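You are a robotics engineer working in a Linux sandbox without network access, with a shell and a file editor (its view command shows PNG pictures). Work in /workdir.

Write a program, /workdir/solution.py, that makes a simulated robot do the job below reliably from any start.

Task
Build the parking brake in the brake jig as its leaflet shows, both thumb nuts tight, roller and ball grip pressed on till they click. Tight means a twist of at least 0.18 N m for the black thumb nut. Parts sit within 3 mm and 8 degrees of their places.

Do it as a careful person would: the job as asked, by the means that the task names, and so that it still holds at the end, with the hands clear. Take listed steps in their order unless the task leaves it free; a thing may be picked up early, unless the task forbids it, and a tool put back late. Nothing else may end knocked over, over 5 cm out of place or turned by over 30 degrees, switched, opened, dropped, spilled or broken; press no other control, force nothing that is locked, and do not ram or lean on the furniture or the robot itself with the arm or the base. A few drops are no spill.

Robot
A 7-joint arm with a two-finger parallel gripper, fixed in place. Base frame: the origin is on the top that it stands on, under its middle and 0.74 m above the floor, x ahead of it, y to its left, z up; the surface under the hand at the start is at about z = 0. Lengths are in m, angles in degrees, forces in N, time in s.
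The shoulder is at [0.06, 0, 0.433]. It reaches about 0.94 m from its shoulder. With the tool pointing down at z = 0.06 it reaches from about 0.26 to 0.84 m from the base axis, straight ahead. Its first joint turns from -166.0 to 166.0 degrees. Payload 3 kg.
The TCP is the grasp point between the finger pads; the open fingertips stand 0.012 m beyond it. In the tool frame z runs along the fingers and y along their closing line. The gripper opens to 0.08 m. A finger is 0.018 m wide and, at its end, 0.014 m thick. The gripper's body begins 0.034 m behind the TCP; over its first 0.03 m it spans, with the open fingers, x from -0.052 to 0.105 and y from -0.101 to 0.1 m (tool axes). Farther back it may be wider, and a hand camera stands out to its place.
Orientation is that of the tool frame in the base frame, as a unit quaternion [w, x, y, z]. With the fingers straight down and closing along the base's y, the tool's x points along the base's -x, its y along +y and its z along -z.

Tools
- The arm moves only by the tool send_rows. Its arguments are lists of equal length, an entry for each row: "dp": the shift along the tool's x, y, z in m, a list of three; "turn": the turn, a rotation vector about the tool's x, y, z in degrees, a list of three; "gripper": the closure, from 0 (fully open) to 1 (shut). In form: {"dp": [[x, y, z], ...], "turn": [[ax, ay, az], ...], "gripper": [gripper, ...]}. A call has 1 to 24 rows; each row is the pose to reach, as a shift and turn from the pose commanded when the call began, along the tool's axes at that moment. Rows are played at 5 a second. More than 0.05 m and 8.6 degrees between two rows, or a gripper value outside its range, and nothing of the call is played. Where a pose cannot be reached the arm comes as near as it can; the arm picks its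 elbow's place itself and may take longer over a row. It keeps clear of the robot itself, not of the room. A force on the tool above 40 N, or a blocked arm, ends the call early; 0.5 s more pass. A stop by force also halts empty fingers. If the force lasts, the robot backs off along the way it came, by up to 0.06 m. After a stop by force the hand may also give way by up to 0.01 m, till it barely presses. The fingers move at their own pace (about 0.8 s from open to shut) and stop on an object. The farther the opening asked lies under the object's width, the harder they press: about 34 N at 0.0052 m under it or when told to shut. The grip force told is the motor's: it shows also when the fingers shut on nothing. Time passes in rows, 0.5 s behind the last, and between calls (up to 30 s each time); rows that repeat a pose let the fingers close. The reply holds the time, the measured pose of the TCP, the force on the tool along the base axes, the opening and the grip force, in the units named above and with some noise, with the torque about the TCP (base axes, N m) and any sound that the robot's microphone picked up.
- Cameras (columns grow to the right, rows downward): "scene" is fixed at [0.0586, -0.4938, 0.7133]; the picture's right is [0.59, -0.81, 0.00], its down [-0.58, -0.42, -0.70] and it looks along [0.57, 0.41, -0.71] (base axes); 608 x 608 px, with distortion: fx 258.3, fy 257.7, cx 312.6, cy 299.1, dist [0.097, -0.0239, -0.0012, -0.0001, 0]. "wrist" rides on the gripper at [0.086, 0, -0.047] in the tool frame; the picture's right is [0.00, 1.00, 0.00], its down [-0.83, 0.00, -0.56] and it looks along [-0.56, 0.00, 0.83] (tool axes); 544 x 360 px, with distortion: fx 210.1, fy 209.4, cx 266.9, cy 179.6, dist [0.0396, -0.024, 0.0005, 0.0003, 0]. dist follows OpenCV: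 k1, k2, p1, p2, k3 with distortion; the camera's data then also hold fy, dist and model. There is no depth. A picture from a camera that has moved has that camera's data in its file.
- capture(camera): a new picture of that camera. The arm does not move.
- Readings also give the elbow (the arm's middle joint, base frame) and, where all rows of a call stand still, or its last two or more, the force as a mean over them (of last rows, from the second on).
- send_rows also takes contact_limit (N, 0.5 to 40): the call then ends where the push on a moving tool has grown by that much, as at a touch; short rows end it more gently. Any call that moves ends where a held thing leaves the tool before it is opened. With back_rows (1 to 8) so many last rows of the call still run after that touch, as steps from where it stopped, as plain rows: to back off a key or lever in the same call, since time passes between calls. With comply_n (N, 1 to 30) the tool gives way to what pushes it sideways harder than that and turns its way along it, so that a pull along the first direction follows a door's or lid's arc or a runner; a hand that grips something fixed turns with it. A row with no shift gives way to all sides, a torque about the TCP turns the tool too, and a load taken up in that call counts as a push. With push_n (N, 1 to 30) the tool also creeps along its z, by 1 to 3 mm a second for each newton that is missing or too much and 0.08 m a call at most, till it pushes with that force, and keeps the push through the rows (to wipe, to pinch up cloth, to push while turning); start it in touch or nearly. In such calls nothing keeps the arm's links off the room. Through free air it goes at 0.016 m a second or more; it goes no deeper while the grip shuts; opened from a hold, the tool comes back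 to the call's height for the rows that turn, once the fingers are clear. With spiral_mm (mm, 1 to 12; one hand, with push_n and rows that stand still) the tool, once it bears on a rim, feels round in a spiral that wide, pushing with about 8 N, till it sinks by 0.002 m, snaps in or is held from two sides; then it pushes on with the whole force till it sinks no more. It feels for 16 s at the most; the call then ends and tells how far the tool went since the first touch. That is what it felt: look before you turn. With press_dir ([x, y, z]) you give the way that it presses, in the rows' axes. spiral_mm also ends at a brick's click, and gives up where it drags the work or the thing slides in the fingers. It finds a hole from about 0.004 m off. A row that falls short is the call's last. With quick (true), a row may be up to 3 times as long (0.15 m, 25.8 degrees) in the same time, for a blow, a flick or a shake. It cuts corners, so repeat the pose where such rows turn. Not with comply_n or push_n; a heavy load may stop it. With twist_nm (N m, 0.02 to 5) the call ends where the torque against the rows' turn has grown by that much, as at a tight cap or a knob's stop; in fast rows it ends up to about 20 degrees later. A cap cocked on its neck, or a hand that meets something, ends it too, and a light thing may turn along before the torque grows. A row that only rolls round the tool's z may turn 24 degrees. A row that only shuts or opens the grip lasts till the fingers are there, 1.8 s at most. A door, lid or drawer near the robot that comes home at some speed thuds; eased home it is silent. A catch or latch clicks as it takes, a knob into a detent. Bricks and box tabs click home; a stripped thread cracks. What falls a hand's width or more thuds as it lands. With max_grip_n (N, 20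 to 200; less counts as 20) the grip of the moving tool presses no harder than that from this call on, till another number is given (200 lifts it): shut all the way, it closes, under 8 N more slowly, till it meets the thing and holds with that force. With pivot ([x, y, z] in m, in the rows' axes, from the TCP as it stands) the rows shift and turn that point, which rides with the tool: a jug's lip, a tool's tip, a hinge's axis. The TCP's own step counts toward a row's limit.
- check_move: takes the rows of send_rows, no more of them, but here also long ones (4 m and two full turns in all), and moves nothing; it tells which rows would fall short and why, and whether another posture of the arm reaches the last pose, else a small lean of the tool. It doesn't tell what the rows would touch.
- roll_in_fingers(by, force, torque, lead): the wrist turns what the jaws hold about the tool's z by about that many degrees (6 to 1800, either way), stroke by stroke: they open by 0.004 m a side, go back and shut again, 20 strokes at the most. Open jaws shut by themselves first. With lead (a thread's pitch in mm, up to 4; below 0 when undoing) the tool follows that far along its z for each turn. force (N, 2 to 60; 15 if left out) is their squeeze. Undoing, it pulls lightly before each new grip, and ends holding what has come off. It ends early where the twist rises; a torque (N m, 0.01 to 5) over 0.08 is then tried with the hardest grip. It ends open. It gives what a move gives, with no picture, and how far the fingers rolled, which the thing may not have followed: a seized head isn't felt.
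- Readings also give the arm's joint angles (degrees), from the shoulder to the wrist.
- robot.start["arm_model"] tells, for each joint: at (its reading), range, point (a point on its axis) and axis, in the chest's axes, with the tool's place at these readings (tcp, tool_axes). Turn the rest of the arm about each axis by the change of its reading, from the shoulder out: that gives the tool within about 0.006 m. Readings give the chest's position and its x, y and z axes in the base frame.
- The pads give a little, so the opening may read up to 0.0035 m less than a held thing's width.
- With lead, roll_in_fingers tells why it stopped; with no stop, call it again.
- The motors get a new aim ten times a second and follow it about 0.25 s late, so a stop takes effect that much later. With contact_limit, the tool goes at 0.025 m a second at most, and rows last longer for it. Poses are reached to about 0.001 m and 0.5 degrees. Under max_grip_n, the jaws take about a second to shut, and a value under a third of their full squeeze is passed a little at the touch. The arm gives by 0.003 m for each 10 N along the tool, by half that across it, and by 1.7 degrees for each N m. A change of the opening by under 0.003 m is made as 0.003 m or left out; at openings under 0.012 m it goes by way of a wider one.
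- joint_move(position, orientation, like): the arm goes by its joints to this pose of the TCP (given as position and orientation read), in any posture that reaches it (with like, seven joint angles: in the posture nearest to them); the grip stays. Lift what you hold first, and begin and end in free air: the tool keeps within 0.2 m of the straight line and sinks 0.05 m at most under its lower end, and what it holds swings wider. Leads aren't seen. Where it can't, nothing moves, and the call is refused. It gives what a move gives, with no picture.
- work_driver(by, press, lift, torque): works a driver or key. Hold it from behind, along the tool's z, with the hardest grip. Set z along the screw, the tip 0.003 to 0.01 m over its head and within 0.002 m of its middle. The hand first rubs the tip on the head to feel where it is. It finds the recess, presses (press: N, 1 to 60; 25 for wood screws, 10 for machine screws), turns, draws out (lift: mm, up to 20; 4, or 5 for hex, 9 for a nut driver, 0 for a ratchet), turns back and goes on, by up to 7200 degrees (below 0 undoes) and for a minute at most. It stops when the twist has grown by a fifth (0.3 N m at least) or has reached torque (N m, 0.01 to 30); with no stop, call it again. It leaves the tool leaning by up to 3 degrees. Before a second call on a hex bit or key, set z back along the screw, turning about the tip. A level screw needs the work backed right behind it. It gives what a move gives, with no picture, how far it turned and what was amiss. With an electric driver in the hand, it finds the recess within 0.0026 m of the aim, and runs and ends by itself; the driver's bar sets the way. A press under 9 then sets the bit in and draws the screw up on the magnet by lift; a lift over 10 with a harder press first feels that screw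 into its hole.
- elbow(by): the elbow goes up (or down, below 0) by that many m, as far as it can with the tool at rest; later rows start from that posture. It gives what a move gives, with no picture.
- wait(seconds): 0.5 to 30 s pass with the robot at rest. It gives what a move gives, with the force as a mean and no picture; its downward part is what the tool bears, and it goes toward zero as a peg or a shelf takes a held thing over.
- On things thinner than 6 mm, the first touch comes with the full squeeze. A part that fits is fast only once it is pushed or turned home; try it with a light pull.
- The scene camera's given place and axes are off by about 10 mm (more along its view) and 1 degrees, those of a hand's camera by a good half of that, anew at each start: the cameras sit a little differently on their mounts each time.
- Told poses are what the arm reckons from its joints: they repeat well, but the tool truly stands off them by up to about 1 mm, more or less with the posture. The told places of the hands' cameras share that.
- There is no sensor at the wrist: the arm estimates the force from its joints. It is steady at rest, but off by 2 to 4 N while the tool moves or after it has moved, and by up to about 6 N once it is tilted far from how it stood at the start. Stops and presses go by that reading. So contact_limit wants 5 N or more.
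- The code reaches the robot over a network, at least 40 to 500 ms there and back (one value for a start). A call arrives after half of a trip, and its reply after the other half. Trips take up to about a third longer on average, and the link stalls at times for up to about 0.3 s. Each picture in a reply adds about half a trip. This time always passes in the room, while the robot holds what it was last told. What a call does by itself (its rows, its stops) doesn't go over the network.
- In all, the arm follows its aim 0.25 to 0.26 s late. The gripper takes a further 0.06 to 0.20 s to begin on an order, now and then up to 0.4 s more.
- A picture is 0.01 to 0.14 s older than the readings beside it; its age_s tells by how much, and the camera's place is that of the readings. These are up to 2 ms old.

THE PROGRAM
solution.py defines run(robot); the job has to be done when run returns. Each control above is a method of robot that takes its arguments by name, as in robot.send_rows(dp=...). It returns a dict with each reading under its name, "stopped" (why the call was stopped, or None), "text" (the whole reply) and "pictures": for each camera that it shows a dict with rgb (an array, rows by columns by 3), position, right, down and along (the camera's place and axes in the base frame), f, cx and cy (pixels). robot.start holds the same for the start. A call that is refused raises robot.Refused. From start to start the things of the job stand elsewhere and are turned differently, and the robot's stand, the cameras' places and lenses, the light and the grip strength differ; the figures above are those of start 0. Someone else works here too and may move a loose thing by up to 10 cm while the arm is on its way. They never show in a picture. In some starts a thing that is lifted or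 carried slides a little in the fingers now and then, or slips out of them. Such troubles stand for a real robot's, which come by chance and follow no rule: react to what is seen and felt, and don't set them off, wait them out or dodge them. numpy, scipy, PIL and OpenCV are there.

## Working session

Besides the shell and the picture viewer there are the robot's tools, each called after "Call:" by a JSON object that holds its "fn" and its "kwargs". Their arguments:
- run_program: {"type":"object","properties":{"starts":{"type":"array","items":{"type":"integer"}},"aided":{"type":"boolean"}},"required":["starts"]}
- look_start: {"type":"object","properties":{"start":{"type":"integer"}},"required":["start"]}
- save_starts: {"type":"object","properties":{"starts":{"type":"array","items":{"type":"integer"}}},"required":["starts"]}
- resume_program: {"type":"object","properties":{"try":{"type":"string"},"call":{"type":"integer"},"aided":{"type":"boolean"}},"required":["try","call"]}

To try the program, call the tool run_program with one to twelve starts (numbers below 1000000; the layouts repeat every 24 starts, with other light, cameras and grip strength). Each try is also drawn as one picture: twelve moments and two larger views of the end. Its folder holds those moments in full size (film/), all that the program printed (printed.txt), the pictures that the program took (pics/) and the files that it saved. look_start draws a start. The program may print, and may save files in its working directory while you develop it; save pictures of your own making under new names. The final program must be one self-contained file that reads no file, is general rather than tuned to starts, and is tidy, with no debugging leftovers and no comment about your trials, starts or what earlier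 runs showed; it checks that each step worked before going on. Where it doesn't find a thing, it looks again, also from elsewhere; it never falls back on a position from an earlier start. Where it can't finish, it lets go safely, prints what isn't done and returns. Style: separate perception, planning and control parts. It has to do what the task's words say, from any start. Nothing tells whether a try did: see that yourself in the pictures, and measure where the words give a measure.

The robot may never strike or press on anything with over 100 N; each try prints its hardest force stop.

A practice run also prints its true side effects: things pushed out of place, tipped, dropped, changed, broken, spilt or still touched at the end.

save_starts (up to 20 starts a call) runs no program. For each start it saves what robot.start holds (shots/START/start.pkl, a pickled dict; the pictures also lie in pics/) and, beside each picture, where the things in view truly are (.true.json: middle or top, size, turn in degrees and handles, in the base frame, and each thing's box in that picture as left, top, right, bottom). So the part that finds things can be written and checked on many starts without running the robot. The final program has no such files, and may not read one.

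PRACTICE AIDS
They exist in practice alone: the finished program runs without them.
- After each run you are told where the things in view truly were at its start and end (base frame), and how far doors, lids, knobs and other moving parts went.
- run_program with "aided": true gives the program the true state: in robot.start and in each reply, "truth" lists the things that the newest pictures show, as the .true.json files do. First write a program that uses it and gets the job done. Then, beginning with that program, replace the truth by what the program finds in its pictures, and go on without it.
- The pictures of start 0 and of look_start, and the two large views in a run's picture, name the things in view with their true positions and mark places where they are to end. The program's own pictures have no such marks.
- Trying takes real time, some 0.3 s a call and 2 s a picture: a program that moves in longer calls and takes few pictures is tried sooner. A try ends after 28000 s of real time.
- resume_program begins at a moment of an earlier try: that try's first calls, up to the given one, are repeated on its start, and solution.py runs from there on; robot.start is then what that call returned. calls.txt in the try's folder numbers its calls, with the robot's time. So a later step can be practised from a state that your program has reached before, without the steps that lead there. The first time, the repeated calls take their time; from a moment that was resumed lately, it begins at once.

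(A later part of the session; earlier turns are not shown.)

```bash
cd /workdir && wc -l src/*.py
```

```text
   266 src/a_geometry.py
   151 src/b1_shapes.py
    48 src/b2_seats.py
   216 src/c1_views.py
   232 src/c2_search.py
    53 src/c3_world.py
    85 src/c4_checks.py
    93 src/d1_kinematics.py
   170 src/d2_room.py
   238 src/d3_grips.py
    85 src/e1_arm.py
   194 src/f1_eyes.py
   163 src/f2_hands.py
    87 src/g_job.py
  2081 total
```

```bash
cd /workdir && cat src/a_geometry.py src/d1_kinematics.py src/d2_room.py
```

```text
"""Builds the parking brake in the brake jig, as its leaflet shows.

Lengths are in metres (shapes are written in millimetres), angles in degrees, and poses are 4 x 4 matrices.
The file has these parts: geometry, shapes, perception, planning, control and the job itself.
"""
import itertools
from functools import cached_property

import cv2
import numpy as np
from scipy.sparse.csgraph import dijkstra
from scipy.spatial import ConvexHull, cKDTree
from scipy.spatial.transform import Rotation

MM = 1e-3
EX, EY, EZ = np.eye(3)


class Trouble(Exception):
    """A step did not go as planned."""


class Refusal(Trouble):
    """The robot did not make a move."""


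# ======================================================================================================================
# Geometry
# ======================================================================================================================

def unit(v):
    v = np.asarray(v, float)
    return v / np.maximum(np.linalg.norm(v, axis=-1, keepdims=True), 1e-12)


def turn(axis, degrees):
    return Rotation.from_rotvec(np.radians(degrees) * unit(axis)).as_matrix()


def turn_vector(rotation):
    return Rotation.from_matrix(rotation).as_rotvec(degrees=True)


def angle_between(a, b):
    return np.degrees(np.arccos(np.clip(np.dot(unit(a), unit(b)), -1, 1)))


def align(a, b):
    """The smallest rotation that takes direction a to direction b."""
    axis = np.cross(a, b)
    if np.linalg.norm(axis) < 1e-9:
        axis = np.cross(a, EX if abs(unit(a)[0]) < 0.9 else EY)
    return turn(axis, angle_between(a, b))


def pose(position=(0, 0, 0), rotation=np.eye(3)):
    result = np.eye(4)
    result[:3, :3], result[:3, 3] = rotation, position
    return result


def flat_pose(x, y, z, yaw=0.0):
    return pose((x, y, z), turn(EZ, yaw))


def yaw_of(frame):
    return np.degrees(np.arctan2(frame[1, 0], frame[0, 0]))


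def inverse(frame):
    return pose(-frame[:3, :3].T @ frame[:3, 3], frame[:3, :3].T)


def apply(frame, points):
    return np.asarray(points) @ frame[:3, :3].T + frame[:3, 3]


def shifted(frames, by):
    frames = np.array(frames, float)
    frames[..., :3, 3] += by
    return frames


def nudged(frame, step, centre):
    """The frame after a shift step[:3] and a turn step[3:] (radians) about centre."""
    rotation = Rotation.from_rotvec(step[3:]).as_matrix()
    return pose(centre + step[:3] + rotation @ (frame[:3, 3] - centre), rotation @ frame[:3, :3])


def blend(a, b, share):
    rotation = Rotation.from_rotvec(turn_vector(b[:3, :3] @ a[:3, :3].T) * share, degrees=True).as_matrix()
    return pose(a[:3, 3] + share * (b[:3, 3] - a[:3, 3]), rotation @ a[:3, :3])


def apart(a, b):
    """Distance and angle between two poses."""
    return np.linalg.norm(a[:3, 3] - b[:3, 3]), np.linalg.norm(turn_vector(b[:3, :3] @ a[:3, :3].T))


class Grid:
    """Cubic cells that fill a box."""

    def __init__(self, low, high, cell):
        self.low, self.cell = low.astype(np.float32), np.float32(cell)
        self.points = np.stack(np.meshgrid(*[np.arange(a, b, cell) for a, b in zip(low, high)], indexing='ij'), -1)
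        self.shape = self.points.shape[:3]

    def cells(self, points):
        """Indices of the cells nearest to the points."""
        return tuple(np.clip(((points[..., k] - self.low[k]) / self.cell + 0.5).astype(np.int32), 0, self.shape[k] - 1)
                     for k in range(3))


class Solid:
    """A convex solid, the hull of some points (mm). A bore only lends its rims to the outline of its body."""

    def __init__(self, points, material, bore=False):
        hull = ConvexHull(np.asarray(points, float) * MM)
        self.material, self.bore = material, bore
        self.corners = hull.points[hull.vertices]
        self.planes = np.unique(np.round(hull.equations, 7), axis=0)
        self.triangles = hull.points[hull.simplices]
        self.centre = (self.corners.min(0) + self.corners.max(0)) / 2
        self.radius = np.linalg.norm(self.corners - self.centre, axis=1).max()
        self.large = self.radius > 0.1
        face, side = np.nonzero(hull.neighbors > np.arange(len(hull.neighbors))[:, None])
        normals = np.stack([hull.equations[face, :3], hull.equations[hull.neighbors[face, side], :3]], 1)
        ends = np.stack([self.triangles[face, (side + 1) % 3], self.triangles[face, (side + 2) % 3]], 1)
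        bent = np.sum(normals[:, 0] * normals[:, 1], 1) < 0.99999
        self.edge_ends, self.edge_normals = ends[bent], normals[bent]

    def distance(self, points):
        """Negative inside; outside, never more than the true distance."""
        return (points @ self.planes[:, :3].T + self.planes[:, 3]).max(-1)

    def blocks(self, points, rays):
        """Which of the rays from the points pass through the solid."""
        outside = points @ self.planes[:, :3].T + self.planes[:, 3] + 0.1 * MM
        rate = rays @ self.planes[:, :3].T
        cross = -outside / np.where(np.abs(rate) < 1e-12, 1e-12, rate)
        return np.maximum(np.where(rate < 0, cross, 0).max(1), 0) < np.where(rate >= 0, cross, 1).min(1)

    def surface(self, spacing):
        """Points all over the solid, about spacing apart; of a large solid, along its edges only."""
        if self.large:
            spacing = self.radius / 25
            return np.vstack([np.linspace(a, b, 2 + int(np.linalg.norm(b - a) / spacing)) for a, b in self.edge_ends])
        points = [self.corners]
        for a, b, c in self.triangles:
            steps = int(np.ceil(max(np.linalg.norm(b - a), np.linalg.norm(c - a), np.linalg.norm(c - b)) / spacing))
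            i, j = np.triu_indices(steps + 1)
            points.append(a + np.outer(i, b - a) / steps + np.outer(j - i, c - a) / steps)
        points = np.vstack(points)
        return points[np.unique(np.floor(points / spacing), axis=0, return_index=True)[1]]


def ring(x, y, z, radius):
    sides = 16 if radius < 2.5 or radius > 30 else 24 if radius < 7 else 36
    angles = np.arange(sides) * 2 * np.pi / sides
    radius *= 1 + (np.pi / sides) ** 2 / 3
    return np.c_[x + radius * np.cos(angles), y + radius * np.sin(angles), np.full(sides, z)]


def slab(discs, bottom, top, material):
    """An upright plate whose outline is the hull of discs (x, y, radius)."""
    return Solid(np.vstack([ring(x, y, z, radius) for x, y, radius in discs for z in (bottom, top)]), material)


def pin(x, y, radius, bottom, top, material, taper=0.0, tip=0.0):
    """An upright cylinder whose radius shrinks by taper over the last tip of its length."""
    rings = [(bottom, radius), (top - tip, radius), (top, radius - taper)]
    return Solid(np.vstack([ring(x, y, z, r) for z, r in rings]), material)


def bore(x, y, radius, bottom, top, material):
    return Solid(np.vstack([ring(x, y, z, radius) for z in (bottom, top)]), material, bore=True)


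def box(xs, ys, zs, material=None):
    return Solid(list(itertools.product(xs, ys, zs)), material)


def sphere(z, radius, material):
    angles = np.radians(np.arange(-84, 85, 12))
    rings = [ring(0, 0, z + radius * np.sin(a), radius * np.cos(a) * 1.002) for a in angles]
    return Solid(np.vstack(rings), material)


class Body:
    """A rigid thing made of solids, with samples of its edges (for sight) and of its surface (for clearance). The
    steep faces of a shiny one mirror the bench, and so don't show."""

    def __init__(self, solids, edge_step=1.2 * MM, surface_step=2.5 * MM, shiny=False):
        self.solids, self.shiny = [solid for solid in solids if not solid.bore], shiny
        self.corners = np.vstack([solid.corners for solid in self.solids])
        self.centre = (self.corners.min(0) + self.corners.max(0)) / 2
        self.radius = np.linalg.norm(self.corners - self.centre, axis=1).max()
        self.solid_centres = np.array([solid.centre for solid in self.solids])
        self.solid_radii = np.array([solid.radius for solid in self.solids])
        self.surface = np.vstack([solid.surface(surface_step) for solid in self.solids])
        samples = [self._edge_samples(solid, edge_step) for solid in solids]
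        self.edge_points, self.edge_tangents, self.edge_normals, self.edge_lengths = map(np.concatenate, zip(*samples))
        self.edge_solid = np.concatenate([np.full(len(s[0]), k) for k, s in enumerate(samples)])
        self.edge_is_rim = np.array([solid.bore for solid in solids])[self.edge_solid]
        self.edge_material = np.array([solid.material or '' for solid in solids])[self.edge_solid]
        self.edge_is_sharp = np.sum(self.edge_normals[:, 0] * self.edge_normals[:, 1], 1) < 0.65

    def _edge_samples(self, solid, step):
        along = solid.edge_ends[:, 1] - solid.edge_ends[:, 0]
        lengths = np.linalg.norm(along, axis=1)
        counts = np.maximum(1, np.round(lengths / step)).astype(int)
        edge = np.repeat(np.arange(len(counts)), counts)
        share = (np.concatenate([np.arange(n) for n in counts]) + 0.5) / counts[edge]
        points, normals = solid.edge_ends[edge, 0] + share[:, None] * along[edge], solid.edge_normals[edge]
        keep = np.ones(len(points), bool)
        if solid.bore:
            keep = np.abs(normals[:, :, 2]).max(1) > 0.99
        else:
            lean = 0.05 * MM * unit(normals[:, 0] - normals[:, 1])
            for other in self.solids:
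                if other is not solid:
                    covered = [other.distance(points + sign * lean) < 0 for sign in (1, -1)]
                    keep &= ~(covered[0] | covered[1]) if other.material == solid.material else ~(
                        covered[0] & covered[1])
        return points[keep], unit(along)[edge][keep], normals[keep], (lengths / counts)[edge][keep]

    def distance(self, points):
        return np.min([solid.distance(points) for solid in self.solids], axis=0)

    def may_block(self, points, eye):
        rays = eye - points
        share = np.clip(np.sum((self.centre - points) * rays, 1) / np.sum(rays * rays, 1), 0, 1)
        return np.linalg.norm(points + share[:, None] * rays - self.centre, axis=1).min() < self.radius

    def blocks(self, points, eye):
        """Which of the points the body hides from the eye."""
        rays = eye - points
        offsets = self.solid_centres[:, None] - points
        share = np.clip(np.sum(offsets * rays, 2) / np.sum(rays * rays, 1), 0, 1)
        near = np.linalg.norm(share[..., None] * rays - offsets, axis=2) < self.solid_radii[:, None]
        hidden = np.zeros(len(points), bool)
        for solid, rows in zip(self.solids, near):
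            if rows.any():
                hidden[rows] |= solid.blocks(points[rows], rays[rows])
        return hidden

    def outline(self, eye, up, most):
        """Every so-manieth of the edge samples that show from the eye, which of them lie on the silhouette, the way
        out across them, and the stride."""
        facing = np.einsum('nij,nj->ni', self.edge_normals, eye - self.edge_points) > 0
        cap_shows = np.any(facing & (np.abs(self.edge_normals[:, :, 2]) > 0.99), axis=1)
        dull = self.shiny & facing & (self.edge_normals @ up < 0.4) & (np.abs(self.edge_tangents @ up) < 0.7)[:, None]
        facing &= ~dull
        contour = (facing[:, 0] != facing[:, 1]) & ~self.edge_is_rim
        index = np.flatnonzero(np.where(self.edge_is_rim, cap_shows, contour | (facing.all(1) & self.edge_is_sharp)))
        stride = 1 + len(index) // most
        index = index[::stride]
        index = index[~self.blocks(self.edge_points[index], eye)]
        points, contour, dull, rim = self.edge_points[index], contour[index], dull[index], self.edge_is_rim[index]
        outward = np.sum(self.edge_normals[index] * (dull | ~dull.any(1, keepdims=True))[..., None], 1)
        outward[rim] *= (-1, -1, 0)
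        across = unit(np.cross(points - eye, self.edge_tangents[index]))
        beside = points + 1 * MM * across * np.sign(np.sum(across * outward, 1))[:, None]
        if len(self.solids) > 1 and self.radius < 0.1:
            contour &= dull.any(1) | ~self.blocks(2 * beside - eye, eye)
        return index, contour, outward, stride


# ======================================================================================================================
# Planning: the arm's kinematics
# ======================================================================================================================

class Kinematics:
    """The seven-joint arm. Joint angles are those of the readings."""
    LINKS = ((0, 0.0, 0), (0, 0, -90), (0, 0.316, 90), (0.0825, 0, 90), (-0.0825, 0.384, -90), (0, 0, 90),
             (0.088, 0, 90))
    SIGNS = np.array([1, 1, 1, -1, 1, -1, 1])
    ZEROS = np.array([0, 0, 0, 0, 0, 180, 45])
    TOOL = flat_pose(0, 0, 0.2072, 135)
    POSTURE_WEIGHTS = np.array([0.05, 0, 0.8, 0, 0.6, 0, 0.02])
    # Spheres (link, x, y, z, radius) round the elbow, the forearm and the wrist.
    SPHERES = np.array([
        (3, 0, 0, 0.05, 0.06), (3, 0, 0, -0.05, 0.06), (3, -0.08, 0.08, 0, 0.06), (4, 0, 0, -0.23, 0.058),
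        (4, 0, 0.045, -0.18, 0.045), (4, 0, 0.08, -0.12, 0.035), (4, 0, 0.085, -0.06, 0.038), (4, 0, 0.08, 0, 0.052),
        (4, 0, 0.03, 0, 0.052), (5, 0, 0, 0.005, 0.052), (5, 0.088, 0.04, 0, 0.048), (5, 0.088, -0.015, 0, 0.048),
        (6, 0, 0, 0.075, 0.046), (6, 0.035, 0.035, 0.083, 0.026), (6, 0.05, 0.05, 0.083, 0.022)])

    def __init__(self, start):
        model = start['arm_model']
        self.shoulder = np.array(start['chest position']) + model['point'][0]
        self.low, self.high = np.array(model['range']).T

    def frames(self, joints):
        """The frames of the seven links and of the tool, for one or many sets of joint angles."""
        angles = np.radians(np.asarray(joints) * self.SIGNS + self.ZEROS)
        frame, frames = pose(self.shoulder), []
        for k, (reach, rise, twist) in enumerate(self.LINKS):
            spin = np.zeros(angles.shape[:-1] + (4, 4))
            spin[..., 0, 0] = spin[..., 1, 1] = np.cos(angles[..., k])
            spin[..., 1, 0] = np.sin(angles[..., k])
            spin[..., 0, 1] = -spin[..., 1, 0]
            spin[..., 2, 2], spin[..., 3, 3], spin[..., 2, 3] = 1, 1, rise
            c, s = np.cos(np.radians(twist)), np.sin(np.radians(twist))
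            frame = frame @ np.array([[1, 0, 0, reach], [0, c, -s, 0], [0, s, c, 0], [0, 0, 0, 1]]) @ spin
            frames.append(frame)
        return np.stack(frames + [frame @ self.TOOL], -3)

    def tool(self, joints):
        return self.frames(joints)[..., 7, :, :]

    def spheres(self, joints):
        frames = self.frames(joints)[..., self.SPHERES[:, 0].astype(int), :, :]
        return np.einsum('...ij,...j->...i', frames[..., :3, :3], self.SPHERES[:, 1:4]) + frames[..., :3, 3]

    def awkwardness(self, joints):
        """How far postures are from an upright elbow and a straight wrist, and how near to a joint's end."""
        room = np.minimum(joints - self.low, self.high - joints)
        cost = (np.sum(self.POSTURE_WEIGHTS * (joints / 60) ** 2, -1) + np.sum(np.maximum(0, 1 - room / 14) ** 2, -1) * 1.5
                + np.maximum(0, 1 - joints[..., 3] / 50) ** 2 * 4)
        return np.where(room.min(-1) > 2.5, cost, np.inf)

    def is_easy(self, joints, fold=161):
        """Whether the arm is neither folded up nor twisted."""
        return (joints[..., 3] < fold) & (np.abs(joints[..., 2]) < 45) & (np.abs(joints[..., 4]) < 95)

    def solve(self, tools, wrists):
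        """For each tool pose and each of its angles of the last joint, the four postures (not numbers if none)."""
        def spun(axis, angles):
            return Rotation.from_rotvec(np.nan_to_num(angles).reshape(-1, 1) * axis).as_matrix().reshape(angles.shape + (3, 3))

        def times(rotations, vectors):
            return np.einsum('...ij,...j->...i', rotations, vectors)

        upper, fore = -0.0825 - 0.316j, -0.0825 + 0.384j
        q7 = np.radians(wrists + self.ZEROS[6])[..., None]
        sixth = (tools[:, :3, :3] @ self.TOOL[:3, :3].T)[:, None, None] @ spun(-EZ, q7) @ turn(EX, -90)
        flange = tools[:, :3, 3] - self.TOOL[2, 3] * tools[:, :3, 2]
        back = times(sixth.swapaxes(-1, -2), (self.shoulder - flange)[:, None, None]) + 0.088 * EX
        with np.errstate(invalid='ignore'):
            bend = np.arccos((abs(upper) ** 2 + abs(fore) ** 2 - np.sum(back ** 2, -1)) / (2 * abs(upper * fore)))
            q4 = bend + np.angle(upper) - np.angle(fore)
            chord = upper * np.exp(-1j * q4) - fore
            rise = np.arcsin(chord.imag / np.hypot(back[..., 0], back[..., 1]))
        q6 = np.concatenate([rise, np.pi - rise], -1) - np.arctan2(back[..., 1], back[..., 0])
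        back = times(spun(EZ, q6), back) * np.sign(chord.real)[..., None]
        q5 = np.arctan2(back[..., 2], back[..., 0])
        third = sixth @ spun(-EZ, q6) @ spun(-EY, q5) @ spun(-EZ, q4) @ turn(EX, -90)
        q1, q3 = np.arctan2(third[..., 1, 2], third[..., 0, 2]), np.arctan2(third[..., 2, 1], -third[..., 2, 0])
        q2 = np.arccos(np.clip(third[..., 2, 2], -1, 1))
        angles = np.concatenate([np.stack(np.broadcast_arrays(q1 + half, sign * q2, q3 + half, q4, q5, q6, q7), -1)
                                 for half, sign in ((0, 1), (np.pi, -1))], -2)
        joints, middle = (np.degrees(angles) - self.ZEROS) * self.SIGNS, (self.low + self.high) / 2
        return ((joints - middle + 180) % 360 - 180 + middle).reshape(len(tools), -1, 7)

    def solve_near(self, tool, joints, spread):
        """The easy posture for a tool pose that is nearest to the joint angles, or None."""
        postures = self.solve(tool[None], joints[6] + np.linspace(-spread, spread, 41)[None])[0]
        costs = np.nan_to_num(np.sum((postures - joints) ** 2, 1), nan=np.inf) / (30 * spread) + self.awkwardness(postures)
        return postures[costs.argmin()] if costs.min() < np.inf else None


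# ======================================================================================================================
# Planning: room for the hand, and ways through it
# ======================================================================================================================

class Room:
    """How much room the hand, the arm and a held part have among some things (body, pose) and over the bench."""
    PALM_MARGIN, ARM_MARGIN, PLENTY = 3 * MM, 8 * MM, 0.03

    def __init__(self, things, floor=0.0):
        self.things, self.floor = things, floor
        self.large = [(solid, inverse(frame)) for body, frame in things for solid in body.solids if solid.large]
        self.points = np.vstack([apply(frame, body.surface) for body, frame in things])
        self.tree = cKDTree(self.points)

    def from_large(self, points, near=0.06):
        """The distance of points from the bench and from the large solids."""
        room, flat = points[..., 2] - self.floor, points.reshape(-1, 3)
        middle = (flat.min(0) + flat.max(0)) / 2
        for solid, back in self.large:
            if solid.distance(apply(back, middle)) < np.linalg.norm(flat.max(0) - middle) + near:
                room = np.minimum(room, solid.distance(apply(back, points)))
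        return room

    def for_points(self, points):
        return np.minimum(self.from_large(points), self.tree.query(points, distance_upper_bound=0.12)[0])

    def for_hand(self, tools, gaps):
        gaps = np.broadcast_to(gaps, len(tools))
        batches = [self._for_hand(tools[k:k + 100], gaps[k:k + 100]) for k in range(0, len(tools), 100)]
        return np.concatenate(batches or [[]])

    def _for_hand(self, tools, gaps):
        axes, places = tools[:, :3, :3], tools[:, None, :3, 3]
        tips = FINGER.corners + gaps[:, None, None] / 2 * EY
        tips = np.concatenate([tips, tips * (1, -1, 1)], 1) @ axes.transpose(0, 2, 1) + places
        palms = PALM.corners @ axes.transpose(0, 2, 1) + places
        room = np.minimum(self.from_large(tips).min(1), self.from_large(palms).min(1) - self.PALM_MARGIN)
        corners = np.concatenate([tips, palms], 1).reshape(-1, 3)
        near = np.all((self.points > corners.min(0) - self.PLENTY) & (self.points < corners.max(0) + self.PLENTY), 1)
        return np.minimum(room, hand_distance((self.points[near] - places) @ axes, gaps, self.PALM_MARGIN))

    def for_arm(self, kinematics, joints):
        return (self.for_points(kinematics.spheres(joints)) - kinematics.SPHERES[:, 4]).min(-1) - self.ARM_MARGIN

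    def for_part(self, body, frames):
        points = body.surface[::1 + len(body.surface) // 150]
        return self.for_points(points @ frames[:, :3, :3].transpose(0, 2, 1) + frames[:, None, :3, 3]).min(1)


def hand_distance(points, gaps, palm_margin):
    """How near sets of points, each in the frame of its tool, come to the hand; up to Room.PLENTY."""
    room = np.full(len(points), Room.PLENTY)
    points = points.astype(np.float32)
    points[..., 1] = np.abs(points[..., 1])
    for body, shifts, margin in ((FINGER, gaps / 2, 0), (PALM, 0 * gaps, palm_margin)):
        for solid in body.solids:
            low, high = solid.corners.min(0) - Room.PLENTY, solid.corners.max(0) + Room.PLENTY
            rows, columns = np.nonzero((points[..., 2] > low[2]) & (points[..., 2] < high[2])
                                       & (points[..., 0] > low[0]) & (points[..., 0] < high[0])
                                       & (points[..., 1] < high[1] + shifts[:, None]))
            np.minimum.at(room, rows, solid.distance(points[rows, columns] - shifts[rows, None] * EY) - margin)
    return room


class Pilot:
    """Plans the arm's postures, its ways and its viewpoints."""
    TRAVEL_WEIGHTS = np.array([1.0, 1.0, 0.7, 0.7, 0.5, 0.5, 0.35]) / 90
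    BERTH = 0.018

    def __init__(self, start):
        self.kinematics = Kinematics(start)

    def travel(self, a, b):
        return np.linalg.norm((a - b) * self.TRAVEL_WEIGHTS, axis=-1)

    def postures(self, room, tools, rise=0.0):
        """Joint angles for tool poses, and their awkwardness; infinite where the arm can't get there. They are chosen
        so that the tool can also rise from there."""
        def rated(wrists):
            postures = kinematics.solve(tools, wrists)
            costs = kinematics.awkwardness(postures)
            if rise:
                costs = (costs + np.minimum(kinematics.awkwardness(kinematics.solve(shifted(tools, rise * EZ), wrists)), 8)) / 2
            return postures, costs

        kinematics, rows = self.kinematics, np.arange(len(tools))
        if not len(tools):
            return np.zeros((0, 7)), np.zeros(0)
        coarse = rated(np.tile(np.arange(kinematics.low[6] + 4, kinematics.high[6], 9), (len(tools), 1)))
        fine = rated(np.nan_to_num(coarse[0][rows, coarse[1].argmin(1), 6:]) + np.array([-4.5, -3, -1.5, 1.5, 3, 4.5]))
        postures, costs = (np.concatenate(pair, 1) for pair in zip(coarse, fine))
        joints, best = np.zeros((len(tools), 7)), np.full(len(tools), np.inf)
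        for column in np.argsort(costs, 1).T[[0, 6, 9, 12, 15]]:
            open_ = np.flatnonzero((best == np.inf) & (costs[rows, column] < np.inf))
            if len(open_):
                open_ = open_[room.for_arm(kinematics, postures[open_, column[open_]]) > 0]
                joints[open_], best[open_] = postures[open_, column[open_]], costs[open_, column[open_]]
        return joints, best

    def follow(self, room, joints, tools):
        """The posture after the tool has gone through these poses, or None if the arm can't follow."""
        for tool in tools:
            before, joints = joints, self.kinematics.solve_near(tool, joints, 3)
            if joints is None or np.abs(joints - before).max() > 25 or room.for_arm(self.kinematics, joints) < 0:
                return None
        return joints

    def clearance(self, room, joints, gap, load):
        """The room left in some postures; load is a held body with its pose in the tool, or None."""
        tools = self.kinematics.tool(joints)
        free = np.minimum(room.for_hand(tools, gap), room.for_arm(self.kinematics, joints))
        return np.minimum(free, room.for_part(load[0], tools @ load[1])) if load else free

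    def way_is_free(self, room, start, goal, gap, load):
        """Whether an even turn of the joints keeps clear; near its ends, the way may be as tight as they are."""
        joints = np.linspace(start, goal, 4 + int(np.abs(goal - start).max() / 2.5))
        free, places = self.clearance(room, joints, gap, load), self.kinematics.tool(joints)[:, :3, 3]
        gone = np.cumsum(np.r_[0, np.linalg.norm(np.diff(places, axis=0), axis=1) + 1 * MM])
        wanted = np.minimum(free[0] + 0.1 * gone, free[-1] + 0.1 * (gone[-1] - gone)) - 1 * MM
        return np.all(free >= np.minimum(wanted, self.BERTH))

    def postures_above(self, joints):
        """Easy postures in which the tool stands higher than in this one."""
        tool = self.kinematics.tool(joints)
        outward = (tool[:3, 3] - self.kinematics.shoulder) * (1, 1, 0)
        bearing, excess = np.degrees(np.arctan2(outward[1], outward[0])), np.linalg.norm(outward) - 0.5
        lifted = [self.kinematics.solve_near(shifted(tool, rise * EZ - np.clip(excess, -rise, rise / 2) * unit(outward)),
                                             joints, 15) for rise in (0.04, 0.09, 0.17)]
        lifted = [posture for posture in lifted if posture is not None and self.kinematics.is_easy(posture)]
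        return lifted + [joints - (0, 8, 0, 0, 0, 0, 0), np.r_[bearing, 5, 0, 145, 0, 30, joints[6]],
                         np.r_[bearing, -20, 0, 140, 0, 60, joints[6]]]

    def route(self, room, start, goal, gap, load=None):
        """Postures that lead from start to goal by the shortest free way, or None."""
        if self.way_is_free(room, start, goal, gap, load):
            return [goal]
        stops = np.array([start, goal] + [posture for joints in (start, goal, (start + goal) / 2)
                                          for posture in self.postures_above(joints)])
        free = self.clearance(room, stops, gap, load)
        stops = stops[(np.arange(len(stops)) < 2) | (free > np.clip(free[:2].min() + 3 * MM, 6 * MM, self.BERTH))]
        lengths, checked = self.travel(stops[:, None], stops) + 0.2, set()
        lengths[0, 1] = np.inf
        for _ in range(45):
            before, path = dijkstra(lengths, indices=0, return_predecessors=True)[1], [1]
            while path[0] > 0:
                path.insert(0, before[path[0]])
            if path[0] < 0:
                break
            legs = [leg for leg in zip(path, path[1:]) if leg not in checked]
            if not legs:
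                return list(stops[path[1:]])
            checked.add(legs[0])
            if not self.way_is_free(room, *stops[list(legs[0])], gap, load):
                lengths[legs[0]] = lengths[legs[0][::-1]] = np.inf
        return None

    def viewpoints(self, room, target, distances, leans, gap):
        """Postures in which the camera looks at the target, leaning so far from the vertical: joints, eyes, costs."""
        aim = CAMERA[:3, :3] @ unit((0, -0.12, 1))
        choices = list(itertools.product(range(len(distances)), range(len(leans)), range(0, 360, 30)))
        axes = np.array([turn(EZ, yaw) @ DOWN @ turn(EY, angle_between(aim, EZ) - leans[k]) for _, k, yaw in choices])
        eyes = target - np.array([distances[k] for k, _, _ in choices])[:, None] * (axes @ aim)
        tools = np.array([pose(eye - rotation @ CAMERA[:3, 3], rotation) for eye, rotation in zip(eyes, axes)])
        free = room.for_hand(tools, gap) > self.BERTH
        joints, costs = self.postures(room, tools[free])
        costs += np.array([0.6 * near + 0.35 * lean for near, lean, _ in choices])[free] + 2 * (joints[:, 3] > 161)
        good = (costs < np.inf) & self.kinematics.is_easy(joints, 168)
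        return joints[good], eyes[free][good], costs[good]
```

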